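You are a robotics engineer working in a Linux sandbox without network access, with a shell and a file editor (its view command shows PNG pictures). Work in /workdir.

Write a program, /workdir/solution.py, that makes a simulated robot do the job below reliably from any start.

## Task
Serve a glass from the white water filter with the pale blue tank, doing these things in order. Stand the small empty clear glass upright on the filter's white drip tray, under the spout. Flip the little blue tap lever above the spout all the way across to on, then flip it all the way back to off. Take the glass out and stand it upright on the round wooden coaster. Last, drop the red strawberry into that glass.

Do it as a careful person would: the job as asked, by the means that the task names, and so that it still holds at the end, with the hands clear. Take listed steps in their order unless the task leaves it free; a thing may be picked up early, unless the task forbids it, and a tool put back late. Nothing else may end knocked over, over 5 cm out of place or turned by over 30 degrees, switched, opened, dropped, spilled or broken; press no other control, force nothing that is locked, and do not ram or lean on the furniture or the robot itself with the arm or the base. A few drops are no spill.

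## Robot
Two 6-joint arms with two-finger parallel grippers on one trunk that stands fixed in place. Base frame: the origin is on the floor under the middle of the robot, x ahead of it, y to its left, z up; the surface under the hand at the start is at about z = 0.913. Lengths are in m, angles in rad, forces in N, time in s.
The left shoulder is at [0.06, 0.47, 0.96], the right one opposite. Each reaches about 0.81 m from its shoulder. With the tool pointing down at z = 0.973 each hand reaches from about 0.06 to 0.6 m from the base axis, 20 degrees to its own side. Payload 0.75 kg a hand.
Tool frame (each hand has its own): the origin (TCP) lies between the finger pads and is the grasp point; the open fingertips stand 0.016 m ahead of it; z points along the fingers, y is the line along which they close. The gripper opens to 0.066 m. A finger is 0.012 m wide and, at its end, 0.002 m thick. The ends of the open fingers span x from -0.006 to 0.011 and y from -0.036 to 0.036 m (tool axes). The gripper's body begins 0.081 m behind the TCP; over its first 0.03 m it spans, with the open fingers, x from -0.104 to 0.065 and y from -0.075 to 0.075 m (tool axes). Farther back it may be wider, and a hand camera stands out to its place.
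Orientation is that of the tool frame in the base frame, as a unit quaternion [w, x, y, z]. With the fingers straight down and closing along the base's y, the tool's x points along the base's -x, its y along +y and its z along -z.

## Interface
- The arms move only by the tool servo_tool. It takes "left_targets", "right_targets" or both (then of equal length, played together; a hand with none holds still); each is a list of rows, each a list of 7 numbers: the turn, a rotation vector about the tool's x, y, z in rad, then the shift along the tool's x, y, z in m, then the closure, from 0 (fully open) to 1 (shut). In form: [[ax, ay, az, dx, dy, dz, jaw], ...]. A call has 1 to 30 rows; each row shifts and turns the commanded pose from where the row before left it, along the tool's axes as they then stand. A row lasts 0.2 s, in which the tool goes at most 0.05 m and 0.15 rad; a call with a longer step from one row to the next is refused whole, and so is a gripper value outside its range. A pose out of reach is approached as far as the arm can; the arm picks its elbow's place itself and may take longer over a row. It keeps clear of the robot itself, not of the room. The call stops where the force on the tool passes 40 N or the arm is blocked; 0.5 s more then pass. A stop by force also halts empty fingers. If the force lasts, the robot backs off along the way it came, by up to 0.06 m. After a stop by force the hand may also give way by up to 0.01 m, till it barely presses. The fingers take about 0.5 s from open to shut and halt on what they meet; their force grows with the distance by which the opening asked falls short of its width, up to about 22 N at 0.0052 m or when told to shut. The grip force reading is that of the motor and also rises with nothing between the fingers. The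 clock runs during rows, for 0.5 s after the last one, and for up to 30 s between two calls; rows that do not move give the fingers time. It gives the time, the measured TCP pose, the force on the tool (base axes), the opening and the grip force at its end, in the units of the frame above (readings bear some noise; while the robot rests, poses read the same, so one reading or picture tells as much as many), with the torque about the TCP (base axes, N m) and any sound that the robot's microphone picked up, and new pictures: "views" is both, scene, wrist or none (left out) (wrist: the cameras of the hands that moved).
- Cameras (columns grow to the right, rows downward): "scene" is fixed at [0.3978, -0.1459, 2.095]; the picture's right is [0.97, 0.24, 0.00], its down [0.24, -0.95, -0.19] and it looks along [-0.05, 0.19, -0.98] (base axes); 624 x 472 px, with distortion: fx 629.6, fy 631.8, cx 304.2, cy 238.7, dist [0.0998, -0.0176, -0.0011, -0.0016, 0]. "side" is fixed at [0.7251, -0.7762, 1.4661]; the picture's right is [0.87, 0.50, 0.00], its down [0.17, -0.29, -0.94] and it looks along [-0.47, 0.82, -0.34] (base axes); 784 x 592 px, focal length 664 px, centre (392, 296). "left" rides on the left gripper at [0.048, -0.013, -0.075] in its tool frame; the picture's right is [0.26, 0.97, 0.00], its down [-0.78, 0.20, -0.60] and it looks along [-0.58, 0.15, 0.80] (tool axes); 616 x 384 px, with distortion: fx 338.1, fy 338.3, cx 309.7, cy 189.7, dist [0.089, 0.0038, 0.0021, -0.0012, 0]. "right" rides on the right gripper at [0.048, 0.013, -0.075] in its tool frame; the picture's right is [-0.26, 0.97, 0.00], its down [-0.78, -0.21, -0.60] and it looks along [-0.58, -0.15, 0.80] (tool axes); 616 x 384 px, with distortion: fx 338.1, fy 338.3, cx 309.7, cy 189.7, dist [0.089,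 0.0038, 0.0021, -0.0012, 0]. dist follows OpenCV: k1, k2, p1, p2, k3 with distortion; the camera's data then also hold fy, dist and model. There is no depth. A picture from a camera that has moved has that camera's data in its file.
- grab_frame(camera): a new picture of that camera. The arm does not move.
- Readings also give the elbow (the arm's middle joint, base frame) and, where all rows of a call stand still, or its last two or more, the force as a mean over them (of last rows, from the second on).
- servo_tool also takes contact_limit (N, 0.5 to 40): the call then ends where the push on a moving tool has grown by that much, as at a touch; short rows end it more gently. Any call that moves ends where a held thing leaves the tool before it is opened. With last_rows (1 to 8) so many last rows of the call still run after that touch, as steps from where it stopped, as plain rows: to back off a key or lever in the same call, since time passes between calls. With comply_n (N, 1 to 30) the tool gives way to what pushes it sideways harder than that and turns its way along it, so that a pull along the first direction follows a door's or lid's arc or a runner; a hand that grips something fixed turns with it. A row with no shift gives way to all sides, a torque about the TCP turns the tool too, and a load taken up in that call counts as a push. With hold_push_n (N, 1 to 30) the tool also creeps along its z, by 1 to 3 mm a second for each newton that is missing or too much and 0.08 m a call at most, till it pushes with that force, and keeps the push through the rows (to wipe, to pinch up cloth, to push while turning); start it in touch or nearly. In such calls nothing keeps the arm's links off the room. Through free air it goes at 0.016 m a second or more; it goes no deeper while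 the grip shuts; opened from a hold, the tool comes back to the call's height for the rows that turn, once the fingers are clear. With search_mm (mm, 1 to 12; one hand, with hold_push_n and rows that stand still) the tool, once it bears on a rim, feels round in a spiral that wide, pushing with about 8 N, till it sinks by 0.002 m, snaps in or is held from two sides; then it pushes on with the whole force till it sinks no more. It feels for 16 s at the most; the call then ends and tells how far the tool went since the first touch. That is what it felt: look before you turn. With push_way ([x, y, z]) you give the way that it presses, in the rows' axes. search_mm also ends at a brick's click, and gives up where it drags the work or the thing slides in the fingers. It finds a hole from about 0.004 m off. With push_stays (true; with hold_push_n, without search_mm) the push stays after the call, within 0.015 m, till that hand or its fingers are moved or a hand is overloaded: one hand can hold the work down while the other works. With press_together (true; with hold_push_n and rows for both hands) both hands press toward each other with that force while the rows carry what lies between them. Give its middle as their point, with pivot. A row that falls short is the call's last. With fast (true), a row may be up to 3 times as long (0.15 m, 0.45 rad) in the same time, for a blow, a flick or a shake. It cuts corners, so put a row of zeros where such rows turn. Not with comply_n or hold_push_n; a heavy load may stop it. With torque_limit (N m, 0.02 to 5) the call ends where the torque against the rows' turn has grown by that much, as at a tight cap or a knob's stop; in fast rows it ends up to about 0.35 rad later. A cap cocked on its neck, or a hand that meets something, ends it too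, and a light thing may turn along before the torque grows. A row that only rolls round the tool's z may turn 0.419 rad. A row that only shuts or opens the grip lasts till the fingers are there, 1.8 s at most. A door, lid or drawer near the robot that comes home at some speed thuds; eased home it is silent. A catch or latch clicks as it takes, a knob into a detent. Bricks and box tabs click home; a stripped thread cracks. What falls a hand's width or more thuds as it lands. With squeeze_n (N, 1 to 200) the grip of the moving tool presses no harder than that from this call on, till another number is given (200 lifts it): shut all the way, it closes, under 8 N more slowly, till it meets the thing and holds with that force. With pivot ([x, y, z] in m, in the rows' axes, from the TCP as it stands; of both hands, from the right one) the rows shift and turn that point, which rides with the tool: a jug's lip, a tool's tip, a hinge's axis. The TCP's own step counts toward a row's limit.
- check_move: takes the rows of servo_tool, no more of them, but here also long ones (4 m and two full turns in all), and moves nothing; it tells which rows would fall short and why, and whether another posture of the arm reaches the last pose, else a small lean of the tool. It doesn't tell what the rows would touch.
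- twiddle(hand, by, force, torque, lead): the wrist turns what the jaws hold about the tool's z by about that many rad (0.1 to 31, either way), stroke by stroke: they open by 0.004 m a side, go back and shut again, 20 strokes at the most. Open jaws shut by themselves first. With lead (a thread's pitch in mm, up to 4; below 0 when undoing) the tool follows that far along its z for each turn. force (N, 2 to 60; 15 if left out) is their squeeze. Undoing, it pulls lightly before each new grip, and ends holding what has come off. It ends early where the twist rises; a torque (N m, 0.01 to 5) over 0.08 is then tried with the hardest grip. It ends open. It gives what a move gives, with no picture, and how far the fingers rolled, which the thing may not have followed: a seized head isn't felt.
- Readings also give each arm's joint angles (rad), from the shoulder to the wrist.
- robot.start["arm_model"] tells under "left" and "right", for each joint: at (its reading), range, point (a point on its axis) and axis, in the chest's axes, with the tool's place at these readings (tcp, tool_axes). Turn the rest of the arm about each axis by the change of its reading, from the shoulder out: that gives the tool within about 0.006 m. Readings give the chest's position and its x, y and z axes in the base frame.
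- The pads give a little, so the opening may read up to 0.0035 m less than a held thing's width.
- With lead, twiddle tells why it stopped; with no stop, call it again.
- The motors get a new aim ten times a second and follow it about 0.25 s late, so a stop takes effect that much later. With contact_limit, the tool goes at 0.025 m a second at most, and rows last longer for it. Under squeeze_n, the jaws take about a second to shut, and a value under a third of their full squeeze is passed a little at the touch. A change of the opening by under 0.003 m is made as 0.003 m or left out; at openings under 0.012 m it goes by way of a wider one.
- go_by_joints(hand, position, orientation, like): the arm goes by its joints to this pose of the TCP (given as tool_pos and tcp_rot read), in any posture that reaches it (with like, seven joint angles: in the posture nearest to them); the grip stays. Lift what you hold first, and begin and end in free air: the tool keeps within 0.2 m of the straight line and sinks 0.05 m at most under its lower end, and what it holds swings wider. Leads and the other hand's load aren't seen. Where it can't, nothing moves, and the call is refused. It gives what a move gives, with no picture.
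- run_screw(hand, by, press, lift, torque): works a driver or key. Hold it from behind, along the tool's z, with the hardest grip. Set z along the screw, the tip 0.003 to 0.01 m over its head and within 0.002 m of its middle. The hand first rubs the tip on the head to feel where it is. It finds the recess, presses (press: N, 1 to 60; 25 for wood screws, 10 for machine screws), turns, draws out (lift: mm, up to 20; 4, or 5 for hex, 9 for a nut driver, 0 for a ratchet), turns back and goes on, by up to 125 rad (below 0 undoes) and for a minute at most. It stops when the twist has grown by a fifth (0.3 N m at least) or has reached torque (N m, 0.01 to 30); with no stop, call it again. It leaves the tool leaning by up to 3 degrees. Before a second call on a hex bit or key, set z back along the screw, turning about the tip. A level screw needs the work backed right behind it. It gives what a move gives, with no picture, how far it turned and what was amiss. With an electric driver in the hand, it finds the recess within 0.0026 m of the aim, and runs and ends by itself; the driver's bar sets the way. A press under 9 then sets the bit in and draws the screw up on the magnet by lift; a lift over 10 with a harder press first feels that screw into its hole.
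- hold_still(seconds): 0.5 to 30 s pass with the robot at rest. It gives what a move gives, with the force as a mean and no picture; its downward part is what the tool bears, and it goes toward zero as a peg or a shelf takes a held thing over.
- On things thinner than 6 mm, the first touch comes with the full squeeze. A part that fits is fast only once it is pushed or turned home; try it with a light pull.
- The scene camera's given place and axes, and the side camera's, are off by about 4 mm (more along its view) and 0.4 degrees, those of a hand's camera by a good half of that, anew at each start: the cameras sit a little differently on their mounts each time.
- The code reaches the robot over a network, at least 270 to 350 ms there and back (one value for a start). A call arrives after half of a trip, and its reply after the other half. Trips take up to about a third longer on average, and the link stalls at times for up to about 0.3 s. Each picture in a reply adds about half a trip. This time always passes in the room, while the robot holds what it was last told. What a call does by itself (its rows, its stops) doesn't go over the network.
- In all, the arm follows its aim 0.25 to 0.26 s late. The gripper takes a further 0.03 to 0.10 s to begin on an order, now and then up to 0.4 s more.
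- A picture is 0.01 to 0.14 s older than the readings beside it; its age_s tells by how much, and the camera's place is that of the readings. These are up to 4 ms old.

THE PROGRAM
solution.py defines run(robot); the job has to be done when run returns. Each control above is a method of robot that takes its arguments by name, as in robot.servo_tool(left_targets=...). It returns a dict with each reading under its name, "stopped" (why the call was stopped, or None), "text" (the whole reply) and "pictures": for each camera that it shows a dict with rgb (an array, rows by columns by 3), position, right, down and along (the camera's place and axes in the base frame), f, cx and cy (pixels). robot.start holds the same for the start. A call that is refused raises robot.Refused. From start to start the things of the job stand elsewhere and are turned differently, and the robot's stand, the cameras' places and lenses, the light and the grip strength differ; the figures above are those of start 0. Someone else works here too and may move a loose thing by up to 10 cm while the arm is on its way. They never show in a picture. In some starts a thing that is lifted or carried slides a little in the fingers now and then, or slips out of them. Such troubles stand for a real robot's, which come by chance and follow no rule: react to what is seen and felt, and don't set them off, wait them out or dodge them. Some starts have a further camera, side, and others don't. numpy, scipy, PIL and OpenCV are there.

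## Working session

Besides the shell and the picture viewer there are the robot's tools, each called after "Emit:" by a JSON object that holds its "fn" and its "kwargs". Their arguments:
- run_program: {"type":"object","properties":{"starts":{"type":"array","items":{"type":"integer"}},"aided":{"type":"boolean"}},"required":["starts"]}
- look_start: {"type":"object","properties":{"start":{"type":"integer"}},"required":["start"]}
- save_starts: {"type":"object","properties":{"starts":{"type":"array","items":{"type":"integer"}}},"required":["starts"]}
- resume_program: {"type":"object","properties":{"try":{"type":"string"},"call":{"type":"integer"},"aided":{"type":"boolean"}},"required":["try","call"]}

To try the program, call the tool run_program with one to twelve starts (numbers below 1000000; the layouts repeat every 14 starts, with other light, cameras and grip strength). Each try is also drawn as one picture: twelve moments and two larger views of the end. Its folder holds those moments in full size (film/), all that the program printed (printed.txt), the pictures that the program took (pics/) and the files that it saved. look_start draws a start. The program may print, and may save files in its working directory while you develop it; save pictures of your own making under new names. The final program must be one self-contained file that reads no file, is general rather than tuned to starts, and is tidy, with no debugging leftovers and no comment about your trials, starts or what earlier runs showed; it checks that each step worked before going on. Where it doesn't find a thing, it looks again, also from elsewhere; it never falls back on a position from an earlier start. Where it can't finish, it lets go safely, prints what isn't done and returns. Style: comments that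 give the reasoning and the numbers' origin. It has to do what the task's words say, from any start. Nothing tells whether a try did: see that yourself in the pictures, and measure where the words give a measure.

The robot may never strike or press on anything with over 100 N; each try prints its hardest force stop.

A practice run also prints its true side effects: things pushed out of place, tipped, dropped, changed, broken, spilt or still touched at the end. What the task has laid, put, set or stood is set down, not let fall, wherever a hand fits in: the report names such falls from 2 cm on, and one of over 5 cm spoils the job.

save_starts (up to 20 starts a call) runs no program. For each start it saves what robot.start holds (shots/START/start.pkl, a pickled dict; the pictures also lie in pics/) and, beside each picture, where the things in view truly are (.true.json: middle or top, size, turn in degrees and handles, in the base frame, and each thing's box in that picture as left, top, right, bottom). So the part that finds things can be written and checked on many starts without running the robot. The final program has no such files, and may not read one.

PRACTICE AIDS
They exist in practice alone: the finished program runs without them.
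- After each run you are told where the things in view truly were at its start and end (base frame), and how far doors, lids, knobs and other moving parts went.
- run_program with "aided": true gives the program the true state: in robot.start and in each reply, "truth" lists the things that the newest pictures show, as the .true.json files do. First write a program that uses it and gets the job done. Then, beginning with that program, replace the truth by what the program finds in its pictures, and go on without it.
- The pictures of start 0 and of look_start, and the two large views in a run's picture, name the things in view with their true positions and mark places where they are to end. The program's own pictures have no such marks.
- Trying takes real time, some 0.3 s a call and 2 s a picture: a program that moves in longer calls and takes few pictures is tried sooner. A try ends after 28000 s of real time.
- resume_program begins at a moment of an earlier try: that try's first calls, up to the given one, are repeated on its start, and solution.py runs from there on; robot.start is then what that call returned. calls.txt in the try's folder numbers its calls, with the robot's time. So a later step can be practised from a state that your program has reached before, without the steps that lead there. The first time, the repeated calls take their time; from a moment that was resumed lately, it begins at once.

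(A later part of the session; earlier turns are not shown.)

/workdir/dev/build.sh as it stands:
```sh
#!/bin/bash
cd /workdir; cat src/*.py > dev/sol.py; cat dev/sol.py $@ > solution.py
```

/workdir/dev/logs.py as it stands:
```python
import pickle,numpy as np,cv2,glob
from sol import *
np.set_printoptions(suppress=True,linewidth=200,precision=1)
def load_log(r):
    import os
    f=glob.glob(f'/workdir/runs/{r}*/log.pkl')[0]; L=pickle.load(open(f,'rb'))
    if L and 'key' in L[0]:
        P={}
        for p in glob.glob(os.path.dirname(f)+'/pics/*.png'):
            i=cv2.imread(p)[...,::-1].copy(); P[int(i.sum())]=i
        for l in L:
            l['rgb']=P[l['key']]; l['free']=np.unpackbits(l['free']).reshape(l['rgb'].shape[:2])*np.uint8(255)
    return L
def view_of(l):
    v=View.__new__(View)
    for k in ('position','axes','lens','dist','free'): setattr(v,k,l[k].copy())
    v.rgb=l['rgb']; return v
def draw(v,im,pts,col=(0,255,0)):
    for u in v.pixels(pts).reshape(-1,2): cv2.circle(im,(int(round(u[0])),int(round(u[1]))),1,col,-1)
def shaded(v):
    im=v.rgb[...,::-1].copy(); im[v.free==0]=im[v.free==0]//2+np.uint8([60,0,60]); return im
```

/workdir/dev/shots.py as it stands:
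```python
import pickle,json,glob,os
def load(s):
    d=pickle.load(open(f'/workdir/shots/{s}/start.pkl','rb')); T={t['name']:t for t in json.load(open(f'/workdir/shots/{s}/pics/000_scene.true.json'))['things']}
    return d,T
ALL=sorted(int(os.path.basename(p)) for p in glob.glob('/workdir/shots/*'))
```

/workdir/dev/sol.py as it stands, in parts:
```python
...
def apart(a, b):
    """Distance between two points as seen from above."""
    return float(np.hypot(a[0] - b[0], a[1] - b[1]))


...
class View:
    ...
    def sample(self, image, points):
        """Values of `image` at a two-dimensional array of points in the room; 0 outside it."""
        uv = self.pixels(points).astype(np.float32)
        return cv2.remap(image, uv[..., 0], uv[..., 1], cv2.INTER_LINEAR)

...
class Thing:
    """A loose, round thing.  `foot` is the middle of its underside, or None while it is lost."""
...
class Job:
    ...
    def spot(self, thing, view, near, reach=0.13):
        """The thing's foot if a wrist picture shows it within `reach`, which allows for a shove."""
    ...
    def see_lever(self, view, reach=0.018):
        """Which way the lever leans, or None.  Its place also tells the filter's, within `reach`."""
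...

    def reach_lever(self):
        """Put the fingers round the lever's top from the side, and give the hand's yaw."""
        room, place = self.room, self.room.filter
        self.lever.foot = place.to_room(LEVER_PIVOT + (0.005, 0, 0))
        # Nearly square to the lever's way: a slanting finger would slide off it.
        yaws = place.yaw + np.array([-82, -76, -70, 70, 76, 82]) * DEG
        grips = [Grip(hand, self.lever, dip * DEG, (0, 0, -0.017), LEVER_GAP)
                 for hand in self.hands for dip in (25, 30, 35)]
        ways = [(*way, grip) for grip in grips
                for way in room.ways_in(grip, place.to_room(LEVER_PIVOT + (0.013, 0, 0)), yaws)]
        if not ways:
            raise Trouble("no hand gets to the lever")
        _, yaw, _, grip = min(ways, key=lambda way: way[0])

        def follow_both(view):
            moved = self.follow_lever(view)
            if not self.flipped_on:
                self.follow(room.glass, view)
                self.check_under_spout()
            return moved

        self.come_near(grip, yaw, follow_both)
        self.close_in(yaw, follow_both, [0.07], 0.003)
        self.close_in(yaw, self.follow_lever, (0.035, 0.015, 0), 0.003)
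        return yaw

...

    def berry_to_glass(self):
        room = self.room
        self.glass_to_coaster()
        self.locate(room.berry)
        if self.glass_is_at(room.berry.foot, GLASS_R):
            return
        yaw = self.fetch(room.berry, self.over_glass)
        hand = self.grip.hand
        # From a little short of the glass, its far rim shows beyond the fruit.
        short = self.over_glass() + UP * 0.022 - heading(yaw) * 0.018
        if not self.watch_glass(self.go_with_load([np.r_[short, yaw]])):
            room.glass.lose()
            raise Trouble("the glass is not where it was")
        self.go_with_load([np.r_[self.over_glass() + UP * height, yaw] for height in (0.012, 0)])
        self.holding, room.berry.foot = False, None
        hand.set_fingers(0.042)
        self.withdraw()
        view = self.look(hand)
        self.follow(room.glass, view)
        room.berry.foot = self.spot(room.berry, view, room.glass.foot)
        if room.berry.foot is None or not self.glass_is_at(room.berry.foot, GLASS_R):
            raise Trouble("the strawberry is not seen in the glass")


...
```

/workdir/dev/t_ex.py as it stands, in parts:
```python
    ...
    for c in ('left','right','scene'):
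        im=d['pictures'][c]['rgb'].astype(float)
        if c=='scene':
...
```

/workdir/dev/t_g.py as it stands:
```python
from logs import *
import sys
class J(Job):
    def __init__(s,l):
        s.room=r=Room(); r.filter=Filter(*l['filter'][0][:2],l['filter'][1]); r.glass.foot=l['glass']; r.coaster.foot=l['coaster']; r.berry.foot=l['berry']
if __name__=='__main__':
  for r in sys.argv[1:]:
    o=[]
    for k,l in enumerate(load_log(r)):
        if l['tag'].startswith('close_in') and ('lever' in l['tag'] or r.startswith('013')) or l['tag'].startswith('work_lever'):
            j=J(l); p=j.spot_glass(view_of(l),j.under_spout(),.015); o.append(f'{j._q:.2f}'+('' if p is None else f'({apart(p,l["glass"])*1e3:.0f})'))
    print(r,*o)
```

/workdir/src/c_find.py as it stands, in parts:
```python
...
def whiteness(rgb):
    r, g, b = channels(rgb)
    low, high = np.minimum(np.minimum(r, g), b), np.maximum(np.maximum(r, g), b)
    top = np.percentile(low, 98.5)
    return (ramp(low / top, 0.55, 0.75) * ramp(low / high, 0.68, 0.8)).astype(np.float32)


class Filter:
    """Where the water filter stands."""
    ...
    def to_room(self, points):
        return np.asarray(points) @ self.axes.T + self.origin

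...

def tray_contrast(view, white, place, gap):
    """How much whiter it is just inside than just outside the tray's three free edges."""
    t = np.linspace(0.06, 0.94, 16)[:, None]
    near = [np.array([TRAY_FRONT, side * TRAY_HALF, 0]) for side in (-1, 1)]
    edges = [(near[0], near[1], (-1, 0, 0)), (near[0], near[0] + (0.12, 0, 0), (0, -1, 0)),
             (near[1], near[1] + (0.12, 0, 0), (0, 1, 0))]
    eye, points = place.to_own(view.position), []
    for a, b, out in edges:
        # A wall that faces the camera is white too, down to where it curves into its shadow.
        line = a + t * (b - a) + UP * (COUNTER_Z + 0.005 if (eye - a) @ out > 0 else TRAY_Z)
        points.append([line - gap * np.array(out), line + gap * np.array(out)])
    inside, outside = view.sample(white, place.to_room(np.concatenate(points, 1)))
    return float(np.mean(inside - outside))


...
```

```bash
cd /workdir; python3 - <<'E'
p='src/c_find.py'; s=open(p).read()
s=s.replace('''def tray_contrast(view, white, place, gap):
    """How much whiter it is just inside than just outside the tray's three free edges."""''','''def tray_contrast(view, white, place, gap, shown=1.0):
    """How much whiter it is just inside than just outside the tray's three free edges.

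    The share `shown` of them has to be in view for a full score."""''')
s=s.replace('''    inside, outside = view.sample(white, place.to_room(np.concatenate(points, 1)))
    return float(np.mean(inside - outside))
''','''    points = place.to_room(np.concatenate(points, 1))
    inside, outside = view.sample(white, points)
    seen = view.sample(view.free, points).min(0) / 255
    return float(np.sum((inside - outside) * seen) / max(seen.sum(), shown * len(seen)))
''')
open(p,'w').write(s)
E
dev/build.sh dev/trace.py; cd dev; cat > t_ov.py <<'E'
from logs import *
from t_g import J
import sys,glob,os,sol
from shots import load
def med(s,c):
    return np.median(load(s)[0]['pictures'][c]['rgb'].reshape(-1,3),0)
fo=sol.find_outline; last=[]
def fo2(*a,**k): r=fo(*a,**k); last.append(r[0][0]); return r
sol.find_outline=fo2
res={}
for r in sys.argv[2:]:
    r=os.path.basename(r); L=load_log(r); s=int(r.split('start')[1]); M={c:med(s,c) for c in('left','right')}
    sd=[k for k,l in enumerate(L) if l['tag'].startswith('go_with_load<set_down') and 'carry' in L[k-1]['tag']]
    for nm,tgt,rb in (('dark cold',68,.9),('dark warm',68,1.28),('bright cold',165,.9),('bright warm',165,1.28)):
        def V(k):
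            l=L[k]; v=view_of(l); m=M[l['side']]; c=np.sqrt(rb/(m[0]/m[2])); v.rgb=np.uint8(np.clip(v.rgb*(tgt/m.mean())*np.array([c,1,1/c]),0,255)); j=J(l); j.lever=Thing('lever',.005,.02); last.clear(); return v,j,l
        put=lambda what,x:res.setdefault((what,nm),[]).append((round(float(x),2),r,k))
        for k,l in enumerate(L):
            t=l['tag']
            if k+1 in sd and apart(l['glass'],l['filter'][0])<.02:
                v,j,l=V(k); w=whiteness(v.rgb); put('tray',tray_contrast(v,w,j.room.filter,.005,.3))
                for d in ((.02,0),(-.02,0),(0,.02),(0,-.02)): put('tray off',-tray_contrast(v,w,Filter(*(l['filter'][0][:2]+d),l['filter'][1]),.005,.3))
            if k+1 in sd and apart(l['glass'],l['coaster'])<.02:
                sc=[]
                for kk in (k-1,k): v,j,l=V(kk); j.spot(j.room.coaster,v,l['coaster']); sc.append(last[1])
                put('coaster',max(sc))
            if 'lever' in t.split('<')[0] or 'reach_lever' in t:
                v,j,l=V(k); j.see_lever(v); put('lever',max(last)); put('lever gap',max(last)-min(last[0],last[2]))
            if 'pick<fetch<berry' in t and not l['holding']:
                v,j,l=V(k); j.spot(j.room.berry,v,l['berry']); put('berry',last[1])
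            if t.startswith('berry_to_glass'):
                v,j,l=V(k); j.spot(j.room.berry,v,l['glass']); put('pink',last[-1])
pickle.dump(res,open(f'ov{sys.argv[1]}.pkl','wb'))
E
cat > t_ov2.py <<'E'
import pickle,numpy as np
a,b=[pickle.load(open(f'ov{i}.pkl','rb')) for i in (0,1)]
for k in sorted(a):
    R=sorted(a[k]+b[k]); print(k,len(R),np.percentile([r[0] for r in R],[0,5,25,50]).round(2),R[0][1:])
E
export OMP_NUM_THREADS=1; time (python3 t_ov.py 0 ../runs/022_start10[4-9] & python3 t_ov.py 1 ../runs/023_start11[2-7]; wait); python3 t_ov2.py
```

```text
('berry', 'bright cold') 60 [0.53 0.59 0.67 0.71] ('022_start105', 53)
('berry', 'bright warm') 60 [0.56 0.62 0.68 0.72] ('022_start105', 53)
('berry', 'dark cold') 60 [0.71 0.73 0.77 0.8 ] ('022_start105', 53)
('berry', 'dark warm') 60 [0.79 0.81 0.83 0.84] ('022_start107', 59)
('coaster', 'bright cold') 12 [0.03 0.08 0.16 0.2 ] ('023_start117', 60)
('coaster', 'bright warm') 12 [0.41 0.42 0.48 0.48] ('023_start117', 60)
('coaster', 'dark cold') 12 [0.3  0.33 0.41 0.48] ('023_start117', 60)
('coaster', 'dark warm') 12 [0.64 0.65 0.66 0.7 ] ('022_start105', 47)
('lever', 'bright cold') 98 [0.06 0.12 0.45 0.62] ('022_start105', 26)
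('lever', 'bright warm') 98 [0.   0.01 0.44 0.64] ('022_start104', 52)
('lever', 'dark cold') 98 [0.7  0.85 0.87 0.88] ('022_start106', 28)
('lever', 'dark warm') 98 [0.7  0.84 0.86 0.89] ('022_start106', 28)
('lever gap', 'bright cold') 98 [0.   0.01 0.08 0.18] ('022_start104', 52)
('lever gap', 'bright warm') 98 [0.   0.   0.1  0.23] ('022_start104', 45)
('lever gap', 'dark cold') 98 [0.33 0.35 0.38 0.39] ('023_start117', 26)
('lever gap', 'dark warm') 98 [0.32 0.34 0.39 0.4 ] ('023_start117', 26)
('pink', 'bright cold') 12 [0.06 0.07 0.18 0.3 ] ('022_start105', 67)
('pink', 'bright warm') 12 [0.07 0.11 0.25 0.34] ('022_start104', 90)
('pink', 'dark cold') 12 [0.26 0.44 0.69 0.72] ('022_start105', 67)
('pink', 'dark warm') 12 [0.64 0.65 0.81 0.83] ('023_start114', 91)
('tray', 'bright cold') 12 [0.   0.   0.   0.24] ('022_start104', 41)
('tray', 'bright warm') 12 [0.   0.   0.   0.24] ('022_start104', 41)
('tray', 'dark cold') 12 [0.   0.   0.   0.24] ('022_start104', 41)
('tray', 'dark warm') 12 [0.   0.   0.   0.19] ('022_start104', 41)
('tray off', 'bright cold') 48 [-0.57 -0.35 -0.21 -0.06] ('023_start117', 18)
('tray off', 'bright warm') 48 [-0.59 -0.35 -0.21 -0.04] ('023_start117', 18)
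('tray off', 'dark cold') 48 [-0.64 -0.4  -0.21 -0.04] ('023_start117', 18)
('tray off', 'dark warm') 48 [-0.5  -0.35 -0.16 -0.04] ('023_start117', 18)
real	0m20.905s
user	0m39.606s
sys	0m1.029s
```

```bash
cd /workdir; wc -l src/*.py; cat dev/build.sh; ls runs | tail -30
```

```text
  100 src/a_head.py
  111 src/b_view.py
  203 src/c_find.py
   95 src/d_counter.py
  326 src/e_arm.py
  218 src/f_plan.py
  632 src/g_job.py
 1685 total
#!/bin/bash
cd /workdir; cat src/*.py > dev/sol.py; cat dev/sol.py $@ > solution.py
022_start104
022_start105
022_start106
022_start107
022_start108
022_start109
022_start110
022_start111
023_start112
023_start113
023_start114
023_start115
023_start116
023_start117
023_start118
023_start119
023_start20
023_start21
023_start22
023_start23
024_start101
024_start115
024_start119
024_start20
024_start24
024_start25
024_start27
024_start28
024_start29
024_start30
```

```bash
cd /workdir; cat src/a_head.py src/b_view.py src/c_find.py
```

```text
"""Serve a glass from the water filter, stand it on the coaster and drop the strawberry into it.

The joint readings can be two centimetres and several degrees off, while the open fingers clear
the glass by only 4 mm a side.  So every wrist picture is matched against the counter's pattern
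in the overhead picture.  That puts the hand and the things into one frame, and the hand is
steered in that frame.

The hands work rolled half a turn, wrist camera on top: it then looks down into the glass and
shows its rim as a clear ring, whether the glass is held or standing.

Lengths are in metres and angles in radians.
"""
import functools
import itertools

import cv2
import numpy as np
from scipy.optimize import least_squares, minimize
from scipy.spatial.transform import Rotation

DEG = np.pi / 180
UP = np.array([0.0, 0.0, 1.0])

# Sizes of the things.  The filter's are in its own frame: origin at the middle of the tray's
# grille, which is under the spout, and x from there towards the tank.
COUNTER_Z = 0.913
GLASS_R, GLASS_BASE_R, GLASS_H, GLASS_WALL = 0.029, 0.024, 0.085, 0.0025
COASTER_R, COASTER_Z = 0.048, COUNTER_Z + 0.006
BERRY_R, BERRY_H = 0.015, 0.034
TRAY_Z, TRAY_FRONT, TRAY_HALF, GRILLE_R = COUNTER_Z + 0.016, -0.072, 0.083, 0.050
SPOUT_TOP = COUNTER_Z + 0.170
FILTER_BOXES = {  # name: (low corner, high corner)
    "tray": ((TRAY_FRONT, -TRAY_HALF, COUNTER_Z), (0.213, TRAY_HALF, TRAY_Z)),
    "body": ((0.065, -0.077, TRAY_Z), (0.205, 0.077, SPOUT_TOP)),
    "spout": ((-0.016, -0.018, SPOUT_TOP - 0.028), (0.065, 0.018, SPOUT_TOP)),
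    "nozzle": ((-0.007, -0.007, SPOUT_TOP - 0.040), (0.007, 0.007, SPOUT_TOP)),
    "lever": ((0.009, -0.005, SPOUT_TOP), (0.032, 0.005, SPOUT_TOP + 0.023)),
}
TANK_FOOT, TANK_R, TANK_H = np.array([0.133, 0.0, SPOUT_TOP]), 0.066, 0.150
LEVER_PIVOT = np.array([0.020, 0.0, SPOUT_TOP])
LEVER_BOX = (-0.0035, -0.004, 0.004), (0.0035, 0.004, 0.023)  # its blue part, upright on the pivot
LEVER_LEANS = {"off": 19 * DEG, "half way": 0.0, "on": -19 * DEG}  # towards the tank


class Trouble(Exception):
    """A step did not work out; the text says what was seen."""


def rot_y(a):
    c, s = np.cos(a), np.sin(a)
    return np.array([[c, 0, s], [0, 1, 0], [-s, 0, c]])


def rot_z(a):
    c, s = np.cos(a), np.sin(a)
    return np.array([[c, -s, 0], [s, c, 0], [0, 0, 1]])


def turn(vector):
    return Rotation.from_rotvec(vector).as_matrix()


def turn_vector(matrix):
    return Rotation.from_matrix(matrix).as_rotvec()


def heading(yaw):
    return np.array([np.cos(yaw), np.sin(yaw), 0.0])


def at_height(point, z):
    return np.array([point[0], point[1], z])


def apart(a, b):
    """Distance between two points as seen from above."""
    return float(np.hypot(a[0] - b[0], a[1] - b[1]))


def box_corners(low, high):
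    return np.array(list(itertools.product(*zip(low, high))))


def lattice(low, high, step):
    """Points that fill a box; its corners and their spacing are given in millimetres."""
    axes = (np.arange(a, b + step / 2, step) for a, b in zip(low, high))
    return np.stack(np.meshgrid(*axes), -1).reshape(-1, 3) / 1000


def ring(count):
    return np.array([heading(2 * np.pi * k / count) for k in range(count)])


def cylinder(foot, radius, height):
    return np.vstack([foot + ring(24) * radius + UP * z for z in (0, height)])


def ellipsoid(foot, radius, height):
    return np.vstack([foot + ring(12) * radius * np.cos(a) + UP * height * (1 + np.sin(a)) / 2
                      for a in np.linspace(-1.3, 1.3, 7)])


# ---------------------------------------------------------------------------------- pictures

class View:
    """A picture with its camera; the columns of `axes` are right, down and along."""

    def __init__(self, picture):
        self.rgb = np.ascontiguousarray(picture["rgb"])
        self.position = np.array(picture["position"], float)
        u, _, v = np.linalg.svd(np.array([picture[k] for k in ("right", "down", "along")]).T)
        self.axes = u @ v
        self.lens = np.array([[picture["f"], 0, picture["cx"]],
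                              [0, picture.get("fy", picture["f"]), picture["cy"]], [0, 0, 1.0]])
        self.dist = np.array(picture.get("dist", np.zeros(5)), float)
        self.free = np.full(self.rgb.shape[:2], 255, np.uint8)  # 0 where the robot hides the room

    def pixels(self, points):
        local = (np.asarray(points) - self.position) @ self.axes
        depth = np.maximum(local[..., 2], 1e-4)
        x, y = np.clip(local[..., 0] / depth, -3, 3), np.clip(local[..., 1] / depth, -3, 3)
        r2 = x * x + y * y
        k1, k2, p1, p2 = self.dist[:4]
        inside = np.minimum(r2, 1.6)  # the polynomial only holds up to the picture's corners
        gain = 1 + k1 * inside + k2 * inside ** 2
        u = x * gain + 2 * p1 * x * y + p2 * (r2 + 2 * x * x)
        v = y * gain + p1 * (r2 + 2 * y * y) + 2 * p2 * x * y
        return np.stack([u, v], -1) * np.diag(self.lens)[:2] + self.lens[:2, 2]

    def rays(self, pixels):
        flat = cv2.undistortPoints(np.array(pixels, float).reshape(-1, 1, 2), self.lens, self.dist)
        return np.c_[flat[:, 0], np.ones(len(flat))] @ self.axes.T

    def on_level(self, pixels, z):
        """Where the rays through these pixels meet the level z."""
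        rays = self.rays(pixels)
        return self.position + rays * (z - self.position[2]) / rays[:, 2:]

    def sample(self, image, points):
        """Values of `image` at a two-dimensional array of points in the room; 0 outside it."""
        uv = self.pixels(points).astype(np.float32)
        return cv2.remap(image, uv[..., 0], uv[..., 1], cv2.INTER_LINEAR)

    def pixel_size(self, point):
        return float(np.linalg.norm(point - self.position) / self.lens[0, 0])

    def hide(self, points, margin=0):
        """Mark the outline of these points in the room, widened by `margin` pixels, as hidden."""
        outline = cv2.convexHull(np.round(self.pixels(points)).astype(np.int32))
        cv2.fillConvexPoly(self.free, outline, 0)
        if margin:
            cv2.polylines(self.free, [outline], True, 0, 2 * margin)


class Grid:
    """A level raster over the counter; rows run along y and columns along x."""

    def __init__(self, low, high, step):
        self.low, self.step = np.array(low[:2], float), step
        self.x, self.y = np.meshgrid(np.arange(low[0], high[0], step),
                                     np.arange(low[1], high[1], step))

    @classmethod
    def around(cls, point, reach, step):
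        return cls(np.array(point[:2]) - reach, np.array(point[:2]) + reach, step)

    def plan(self, view, z):
        """The picture as a map of the level z, and where that map is valid."""
        points = np.dstack([self.x, self.y, np.full_like(self.x, z)])
        fine = self.step / (abs(view.position[2] - z) / view.lens[0, 0])
        rgb = blur(view.rgb, 0.45 * fine) if fine > 1.3 else view.rgb
        return view.sample(rgb, points).astype(np.float32), view.sample(view.free, points) > 250

    def distance(self, point):
        return np.hypot(self.x - point[0], self.y - point[1])

    def value(self, image, points):
        cell = np.round((points[..., :2] - self.low) / self.step).astype(int)
        return image[np.clip(cell[..., 1], 0, image.shape[0] - 1),
                     np.clip(cell[..., 0], 0, image.shape[1] - 1)]

    def peaks(self, score, z, count, spacing):
        """The best places of a score map, best first, as (score, point)."""
        score, found = score.copy(), []
        for _ in range(count):
            cell = np.unravel_index(score.argmax(), score.shape)
            point = np.array([self.x[cell], self.y[cell], z])
            found.append((float(score[cell]), point))
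            score[self.distance(point) < spacing] = -np.inf
        return found

    def disc_mean(self, image, inner, outer):
        """The mean of `image` over a ring about each cell."""
        n = int(outer / self.step) + 1
        r = np.hypot(*np.mgrid[-n:n + 1, -n:n + 1]) * self.step
        kernel = ((r >= inner) & (r <= outer)).astype(np.float32)
        return cv2.filter2D(image.astype(np.float32), -1, kernel / kernel.sum())


def blur(image, sigma):
    return cv2.GaussianBlur(image, (0, 0), sigma)


def ramp(value, low, high):
    """0 at `low`, 1 at `high` and straight between."""
    return np.clip((value - low) / (high - low), 0, 1)


def work_grid(step):
    """All of the counter that the hands can reach, with room for the outline of a thing."""
    return Grid((0.20, -0.66), (0.80, 0.66), step)


# ---------------------------------------------------------------------------------- finding things
# The colour tests use ratios of the channels, which hold up under a change of brightness.

def channels(rgb):
    return np.moveaxis(np.asarray(rgb, np.float32) + 4, -1, 0)


def redness(rgb):
    r, g, b = channels(rgb)
    return ramp(r / np.maximum(g, b), 1.5, 2.1) * ramp(g / b, 2.0, 1.5)  # orange has g >> b


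def pinkness(rgb):
    """Red as it shows through water, which lays a grey veil over it."""
    r, g, b = channels(rgb)
    return ramp(r / np.maximum(g, b), 1.18, 1.35) * ramp((g - b) / np.maximum(r - g, 1), 0.6, 0.35)


def blueness(rgb):
    r, g, b = channels(rgb)
    return ramp(b / r, 1.15, 1.5) * ramp(b / g, 1.03, 1.15)


def woodiness(rgb):
    r, g, b = channels(rgb)
    return (ramp(r / b, 1.2, 1.4) * ramp(r / b, 3.4, 2.7) * ramp(r / g, 0.96, 1.0)
            * ramp(r / g, 1.75, 1.55) * ramp(r, 70, 110))


def whiteness(rgb):
    r, g, b = channels(rgb)
    low, high = np.minimum(np.minimum(r, g), b), np.maximum(np.maximum(r, g), b)
    top = np.percentile(low, 98.5)
    return (ramp(low / top, 0.55, 0.75) * ramp(low / high, 0.68, 0.8)).astype(np.float32)


class Filter:
    """Where the water filter stands."""

    def __init__(self, x, y, yaw):
        self.origin, self.yaw, self.axes = np.array([x, y, 0.0]), yaw, rot_z(yaw)

    def to_room(self, points):
        return np.asarray(points) @ self.axes.T + self.origin

    def to_own(self, points):
        return (np.asarray(points) - self.origin) @ self.axes

    def corners(self, part):
        return self.to_room(box_corners(*FILTER_BOXES[part]))

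    def lever(self, state):
        return self.to_room(box_corners(*LEVER_BOX) @ rot_y(LEVER_LEANS[state]).T + LEVER_PIVOT)


def tray_contrast(view, white, place, gap, shown=1.0):
    """How much whiter it is just inside than just outside the tray's three free edges.

    The share `shown` of them has to be in view for a full score."""
    t = np.linspace(0.06, 0.94, 16)[:, None]
    near = [np.array([TRAY_FRONT, side * TRAY_HALF, 0]) for side in (-1, 1)]
    edges = [(near[0], near[1], (-1, 0, 0)), (near[0], near[0] + (0.12, 0, 0), (0, -1, 0)),
             (near[1], near[1] + (0.12, 0, 0), (0, 1, 0))]
    eye, points = place.to_own(view.position), []
    for a, b, out in edges:
        # A wall that faces the camera is white too, down to where it curves into its shadow.
        line = a + t * (b - a) + UP * (COUNTER_Z + 0.005 if (eye - a) @ out > 0 else TRAY_Z)
        points.append([line - gap * np.array(out), line + gap * np.array(out)])
    points = place.to_room(np.concatenate(points, 1))
    inside, outside = view.sample(white, points)
    seen = view.sample(view.free, points).min(0) / 255
    return float(np.sum((inside - outside) * seen) / max(seen.sum(), shown * len(seen)))


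def find_filter(view):
    """The white tray with a blue lever and the tank where they belong, or None."""
    white, blue = whiteness(view.rgb), blur(blueness(view.rgb), 0.7)
    grid = work_grid(0.004)
    level = view.sample(white, np.dstack([grid.x, grid.y, np.full_like(grid.x, TRAY_Z)]))
    y, x = np.mgrid[-36:37, -36:37] * grid.step
    guesses = []
    for yaw in np.arange(-90, 91, 6) * DEG:
        along, across = x * np.cos(yaw) + y * np.sin(yaw), abs(y * np.cos(yaw) - x * np.sin(yaw))
        out = np.maximum(TRAY_FRONT - along, across - TRAY_HALF)
        inside, border = (out < 0) & (along < 0.05), (out > 0.004) & (out < 0.02) & (along < 0.05)
        score = cv2.filter2D(level, -1, np.float32(inside / inside.sum() - border / border.sum()))
        guesses += [(s, p[0], p[1], yaw) for s, p in grid.peaks(score, 0, 2, 0.1)]
    lever = LEVER_PIVOT + np.mgrid[-0.008:0.014:0.002, -0.008:0.009:0.002, 0.012:0.013].T[0]
    best, best_score = None, 0.6
    for _, *pose in sorted(guesses, reverse=True)[:8]:
        for gap, size in ((0.006, 3.0), (0.003, 1.0)):
            soft = blur(white, 0.6 * gap / view.pixel_size(at_height(pose, TRAY_Z)))
            simplex = np.vstack([pose, pose + np.diag([0.002, 0.002, DEG]) * size])
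            pose = minimize(lambda p: -tray_contrast(view, soft, Filter(*p), gap), pose,
                            method="Nelder-Mead",
                            options={"initial_simplex": simplex, "xatol": 2e-4, "fatol": 1e-3}).x
        place = Filter(*pose)
        score = tray_contrast(view, white, place, 0.005)
        score *= 0.5 + 0.5 * ramp(view.sample(blue, place.to_room(lever)).max(), 0.05, 0.3)
        if score > best_score:
            best, best_score = place, score
    return best


def find_outline(view, colour, outline, near, reach, step, count=1, shown=0.5):
    """Places within `reach` of `near` where a patch of this colour has the shape of a convex thing.

    `outline` holds points round the thing as it would stand at `near`.  Only a band of 7 mm on
    either side of its edge counts, so something may stand on the thing, and the share `shown` of
    it has to be in view for a full score.  Gives (agreement from 0 to 1, place), best first."""
    z = outline[:, 2].mean()
    shape = view.on_level(view.pixels(outline), z)[:, :2] - near[:2]
    band = 0.007 / step
    half = int(abs(shape).max() / step + band) + 2
    filled = np.zeros((2 * half + 1,) * 2, np.uint8)
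    cv2.fillConvexPoly(filled, cv2.convexHull(np.int32((shape / step + half) * 16)), 1, shift=4)
    depth = distance_to(filled == 0, 1) - distance_to(filled > 0, 1)
    inside = np.float32(ramp(depth, 0, 2) * (depth <= band + 1))  # filling adds half a cell
    around = np.float32(ramp(depth, 2, 0) * (depth >= -band))
    grid = Grid.around(near, reach + half * step, step)
    rgb, valid = grid.plan(view, z)
    patch = np.float32(colour(rgb) * valid)
    seen = np.maximum(cv2.filter2D(np.float32(valid), -1, inside), shown * inside.sum())
    score = cv2.filter2D(patch, -1, inside) / (seen + cv2.filter2D(patch, -1, around))
    return grid.peaks(score * (grid.distance(near) <= reach), near[2], count, half * step)


def roundness(view, middle, radius):
    """From 0 to 1: how even in colour a disc is, and how much of its edge shows."""
    radii = np.array([0.25 * radius, 0.5 * radius, radius - 0.004, radius + 0.004])
    tones = view.sample(np.log(np.float32(view.rgb) + 10), middle + radii[:, None, None] * ring(36))
    off = np.linalg.norm(tones - np.median(tones[:3], axis=(0, 1)), axis=2)
    return ramp(off[:3].mean(), 0.7, 0.35) * (0.4 + 0.6 * np.mean(off[3] - off[2] > 0.25))


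def ring_scores(view, grid, z, radius=GLASS_R - GLASS_WALL / 2):
    """For each cell, how much of a thin dark or glinting ring of this radius lies round it."""
    rgb, valid = grid.plan(view, z)
    grey = np.log(rgb.mean(2) + 10)
    size = view.pixel_size(np.array([grid.x.mean(), grid.y.mean(), z]))
    gap = max(GLASS_WALL, 1.3 * size) / grid.step
    grey = blur(grey, max(0.5, 0.0005 / grid.step))
    valid = np.float32(valid)

    def shifted(image, offset):
        return cv2.warpAffine(image, np.float32([[1, 0, -offset[0]], [0, 1, -offset[1]]]),
                              image.shape[::-1])

    total, seen = np.zeros_like(grey), np.zeros_like(grey)
    for angle in np.arange(24) * np.pi / 24:
        way = heading(angle)[:2]
        one, other = shifted(grey, gap * way), shifted(grey, -gap * way)
        line = np.tanh(np.maximum(np.minimum(one, other) - grey, 0) / 0.06)
        line += 0.5 * np.tanh(np.maximum(grey - np.maximum(one, other) - 0.2, 0) / 0.1)
        clear = np.float32(shifted(valid, gap * way) * shifted(valid, -gap * way) > 0.99)
        for side in (-1, 1):
            offset = side * way * radius / grid.step
            total += shifted(line * clear, offset)
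            seen += shifted(clear, offset)
    return total / np.maximum(seen, 36)  # a ring has to show three quarters to count in full


def fit_rim(view, middle, offsets=lattice((-4, -4, -4), (4, 4, 4), 0.8)):
    """The rim's middle from its inner and outer edge, if it lies at one of `offsets` from `middle`.

    Gives (share of the edges that show, middle).  The rim mirrors the room and is dark in some
    stretches and bright in others, so edges count either way round."""
    spokes = ring(60)
    grey = np.log(np.float32(view.rgb).mean(2) + 10)
    size = view.pixel_size(middle)
    for offsets, gap in ((offsets, 0.0005), (lattice((-1.2, -1.2, -1.5), (1.2, 1.2, 1.5), 0.3), 0.0003)):
        gap = max(gap, size)
        radii = np.add.outer([GLASS_R, GLASS_R - GLASS_WALL], [gap, -gap]).ravel()
        places = middle + offsets
        points = places[:, None] + (radii[:, None, None] * spokes).reshape(-1, 3)
        tones, free = np.moveaxis(view.sample(
            np.dstack([blur(grey, max(0.6 * gap / size, 1.0)), np.float32(view.free)]), points
        ).reshape(len(places), 2, 2, len(spokes), 2), -1, 0)
        clear = (free > 250).all((1, 2))
        edges = np.sqrt(np.tanh(abs(tones[:, :, 0] - tones[:, :, 1]) / 0.15).prod(1))
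        score = (edges * clear).sum(1) / np.maximum(clear.sum(1), len(spokes) / 2)
        middle = places[score.argmax()]
    return float(score.max()), middle


def flanks(view, foot):
    """From 0 to 1: how much edges in the picture run along the two sides of a glass on `foot`."""
    grey = blur(np.log(np.float32(view.rgb).mean(2) + 10), 1.0)
    slope = np.dstack([cv2.Sobel(grey, -1, 1, 0), cv2.Sobel(grey, -1, 0, 1)]) / 8
    slope *= (view.free > 250)[..., None]
    bearing = np.arctan2(*(foot - view.position)[1::-1])
    grazing = np.pi / 2 + np.arcsin(GLASS_R / max(apart(foot, view.position), GLASS_R))
    scores = []
    for out in (heading(bearing - grazing), heading(bearing + grazing)):
        line = foot + np.linspace(out * GLASS_BASE_R + UP * 0.008, out * GLASS_R + UP * (GLASS_H - 0.012), 20)
        way = np.diff(view.pixels(line[[0, -1]]), axis=0)[0]
        way /= np.linalg.norm(way) + 1e-9
        found = view.sample(slope, line - out * np.linspace(-0.001, 0.003, 5)[:, None, None])
        along, across = (found @ way) ** 2, (found @ (way[1], -way[0])) ** 2
        scores.append(((across - along) / (across + along + 0.012 ** 2)).mean(1).max())
    return float(np.mean(np.maximum(scores, 0)))
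```

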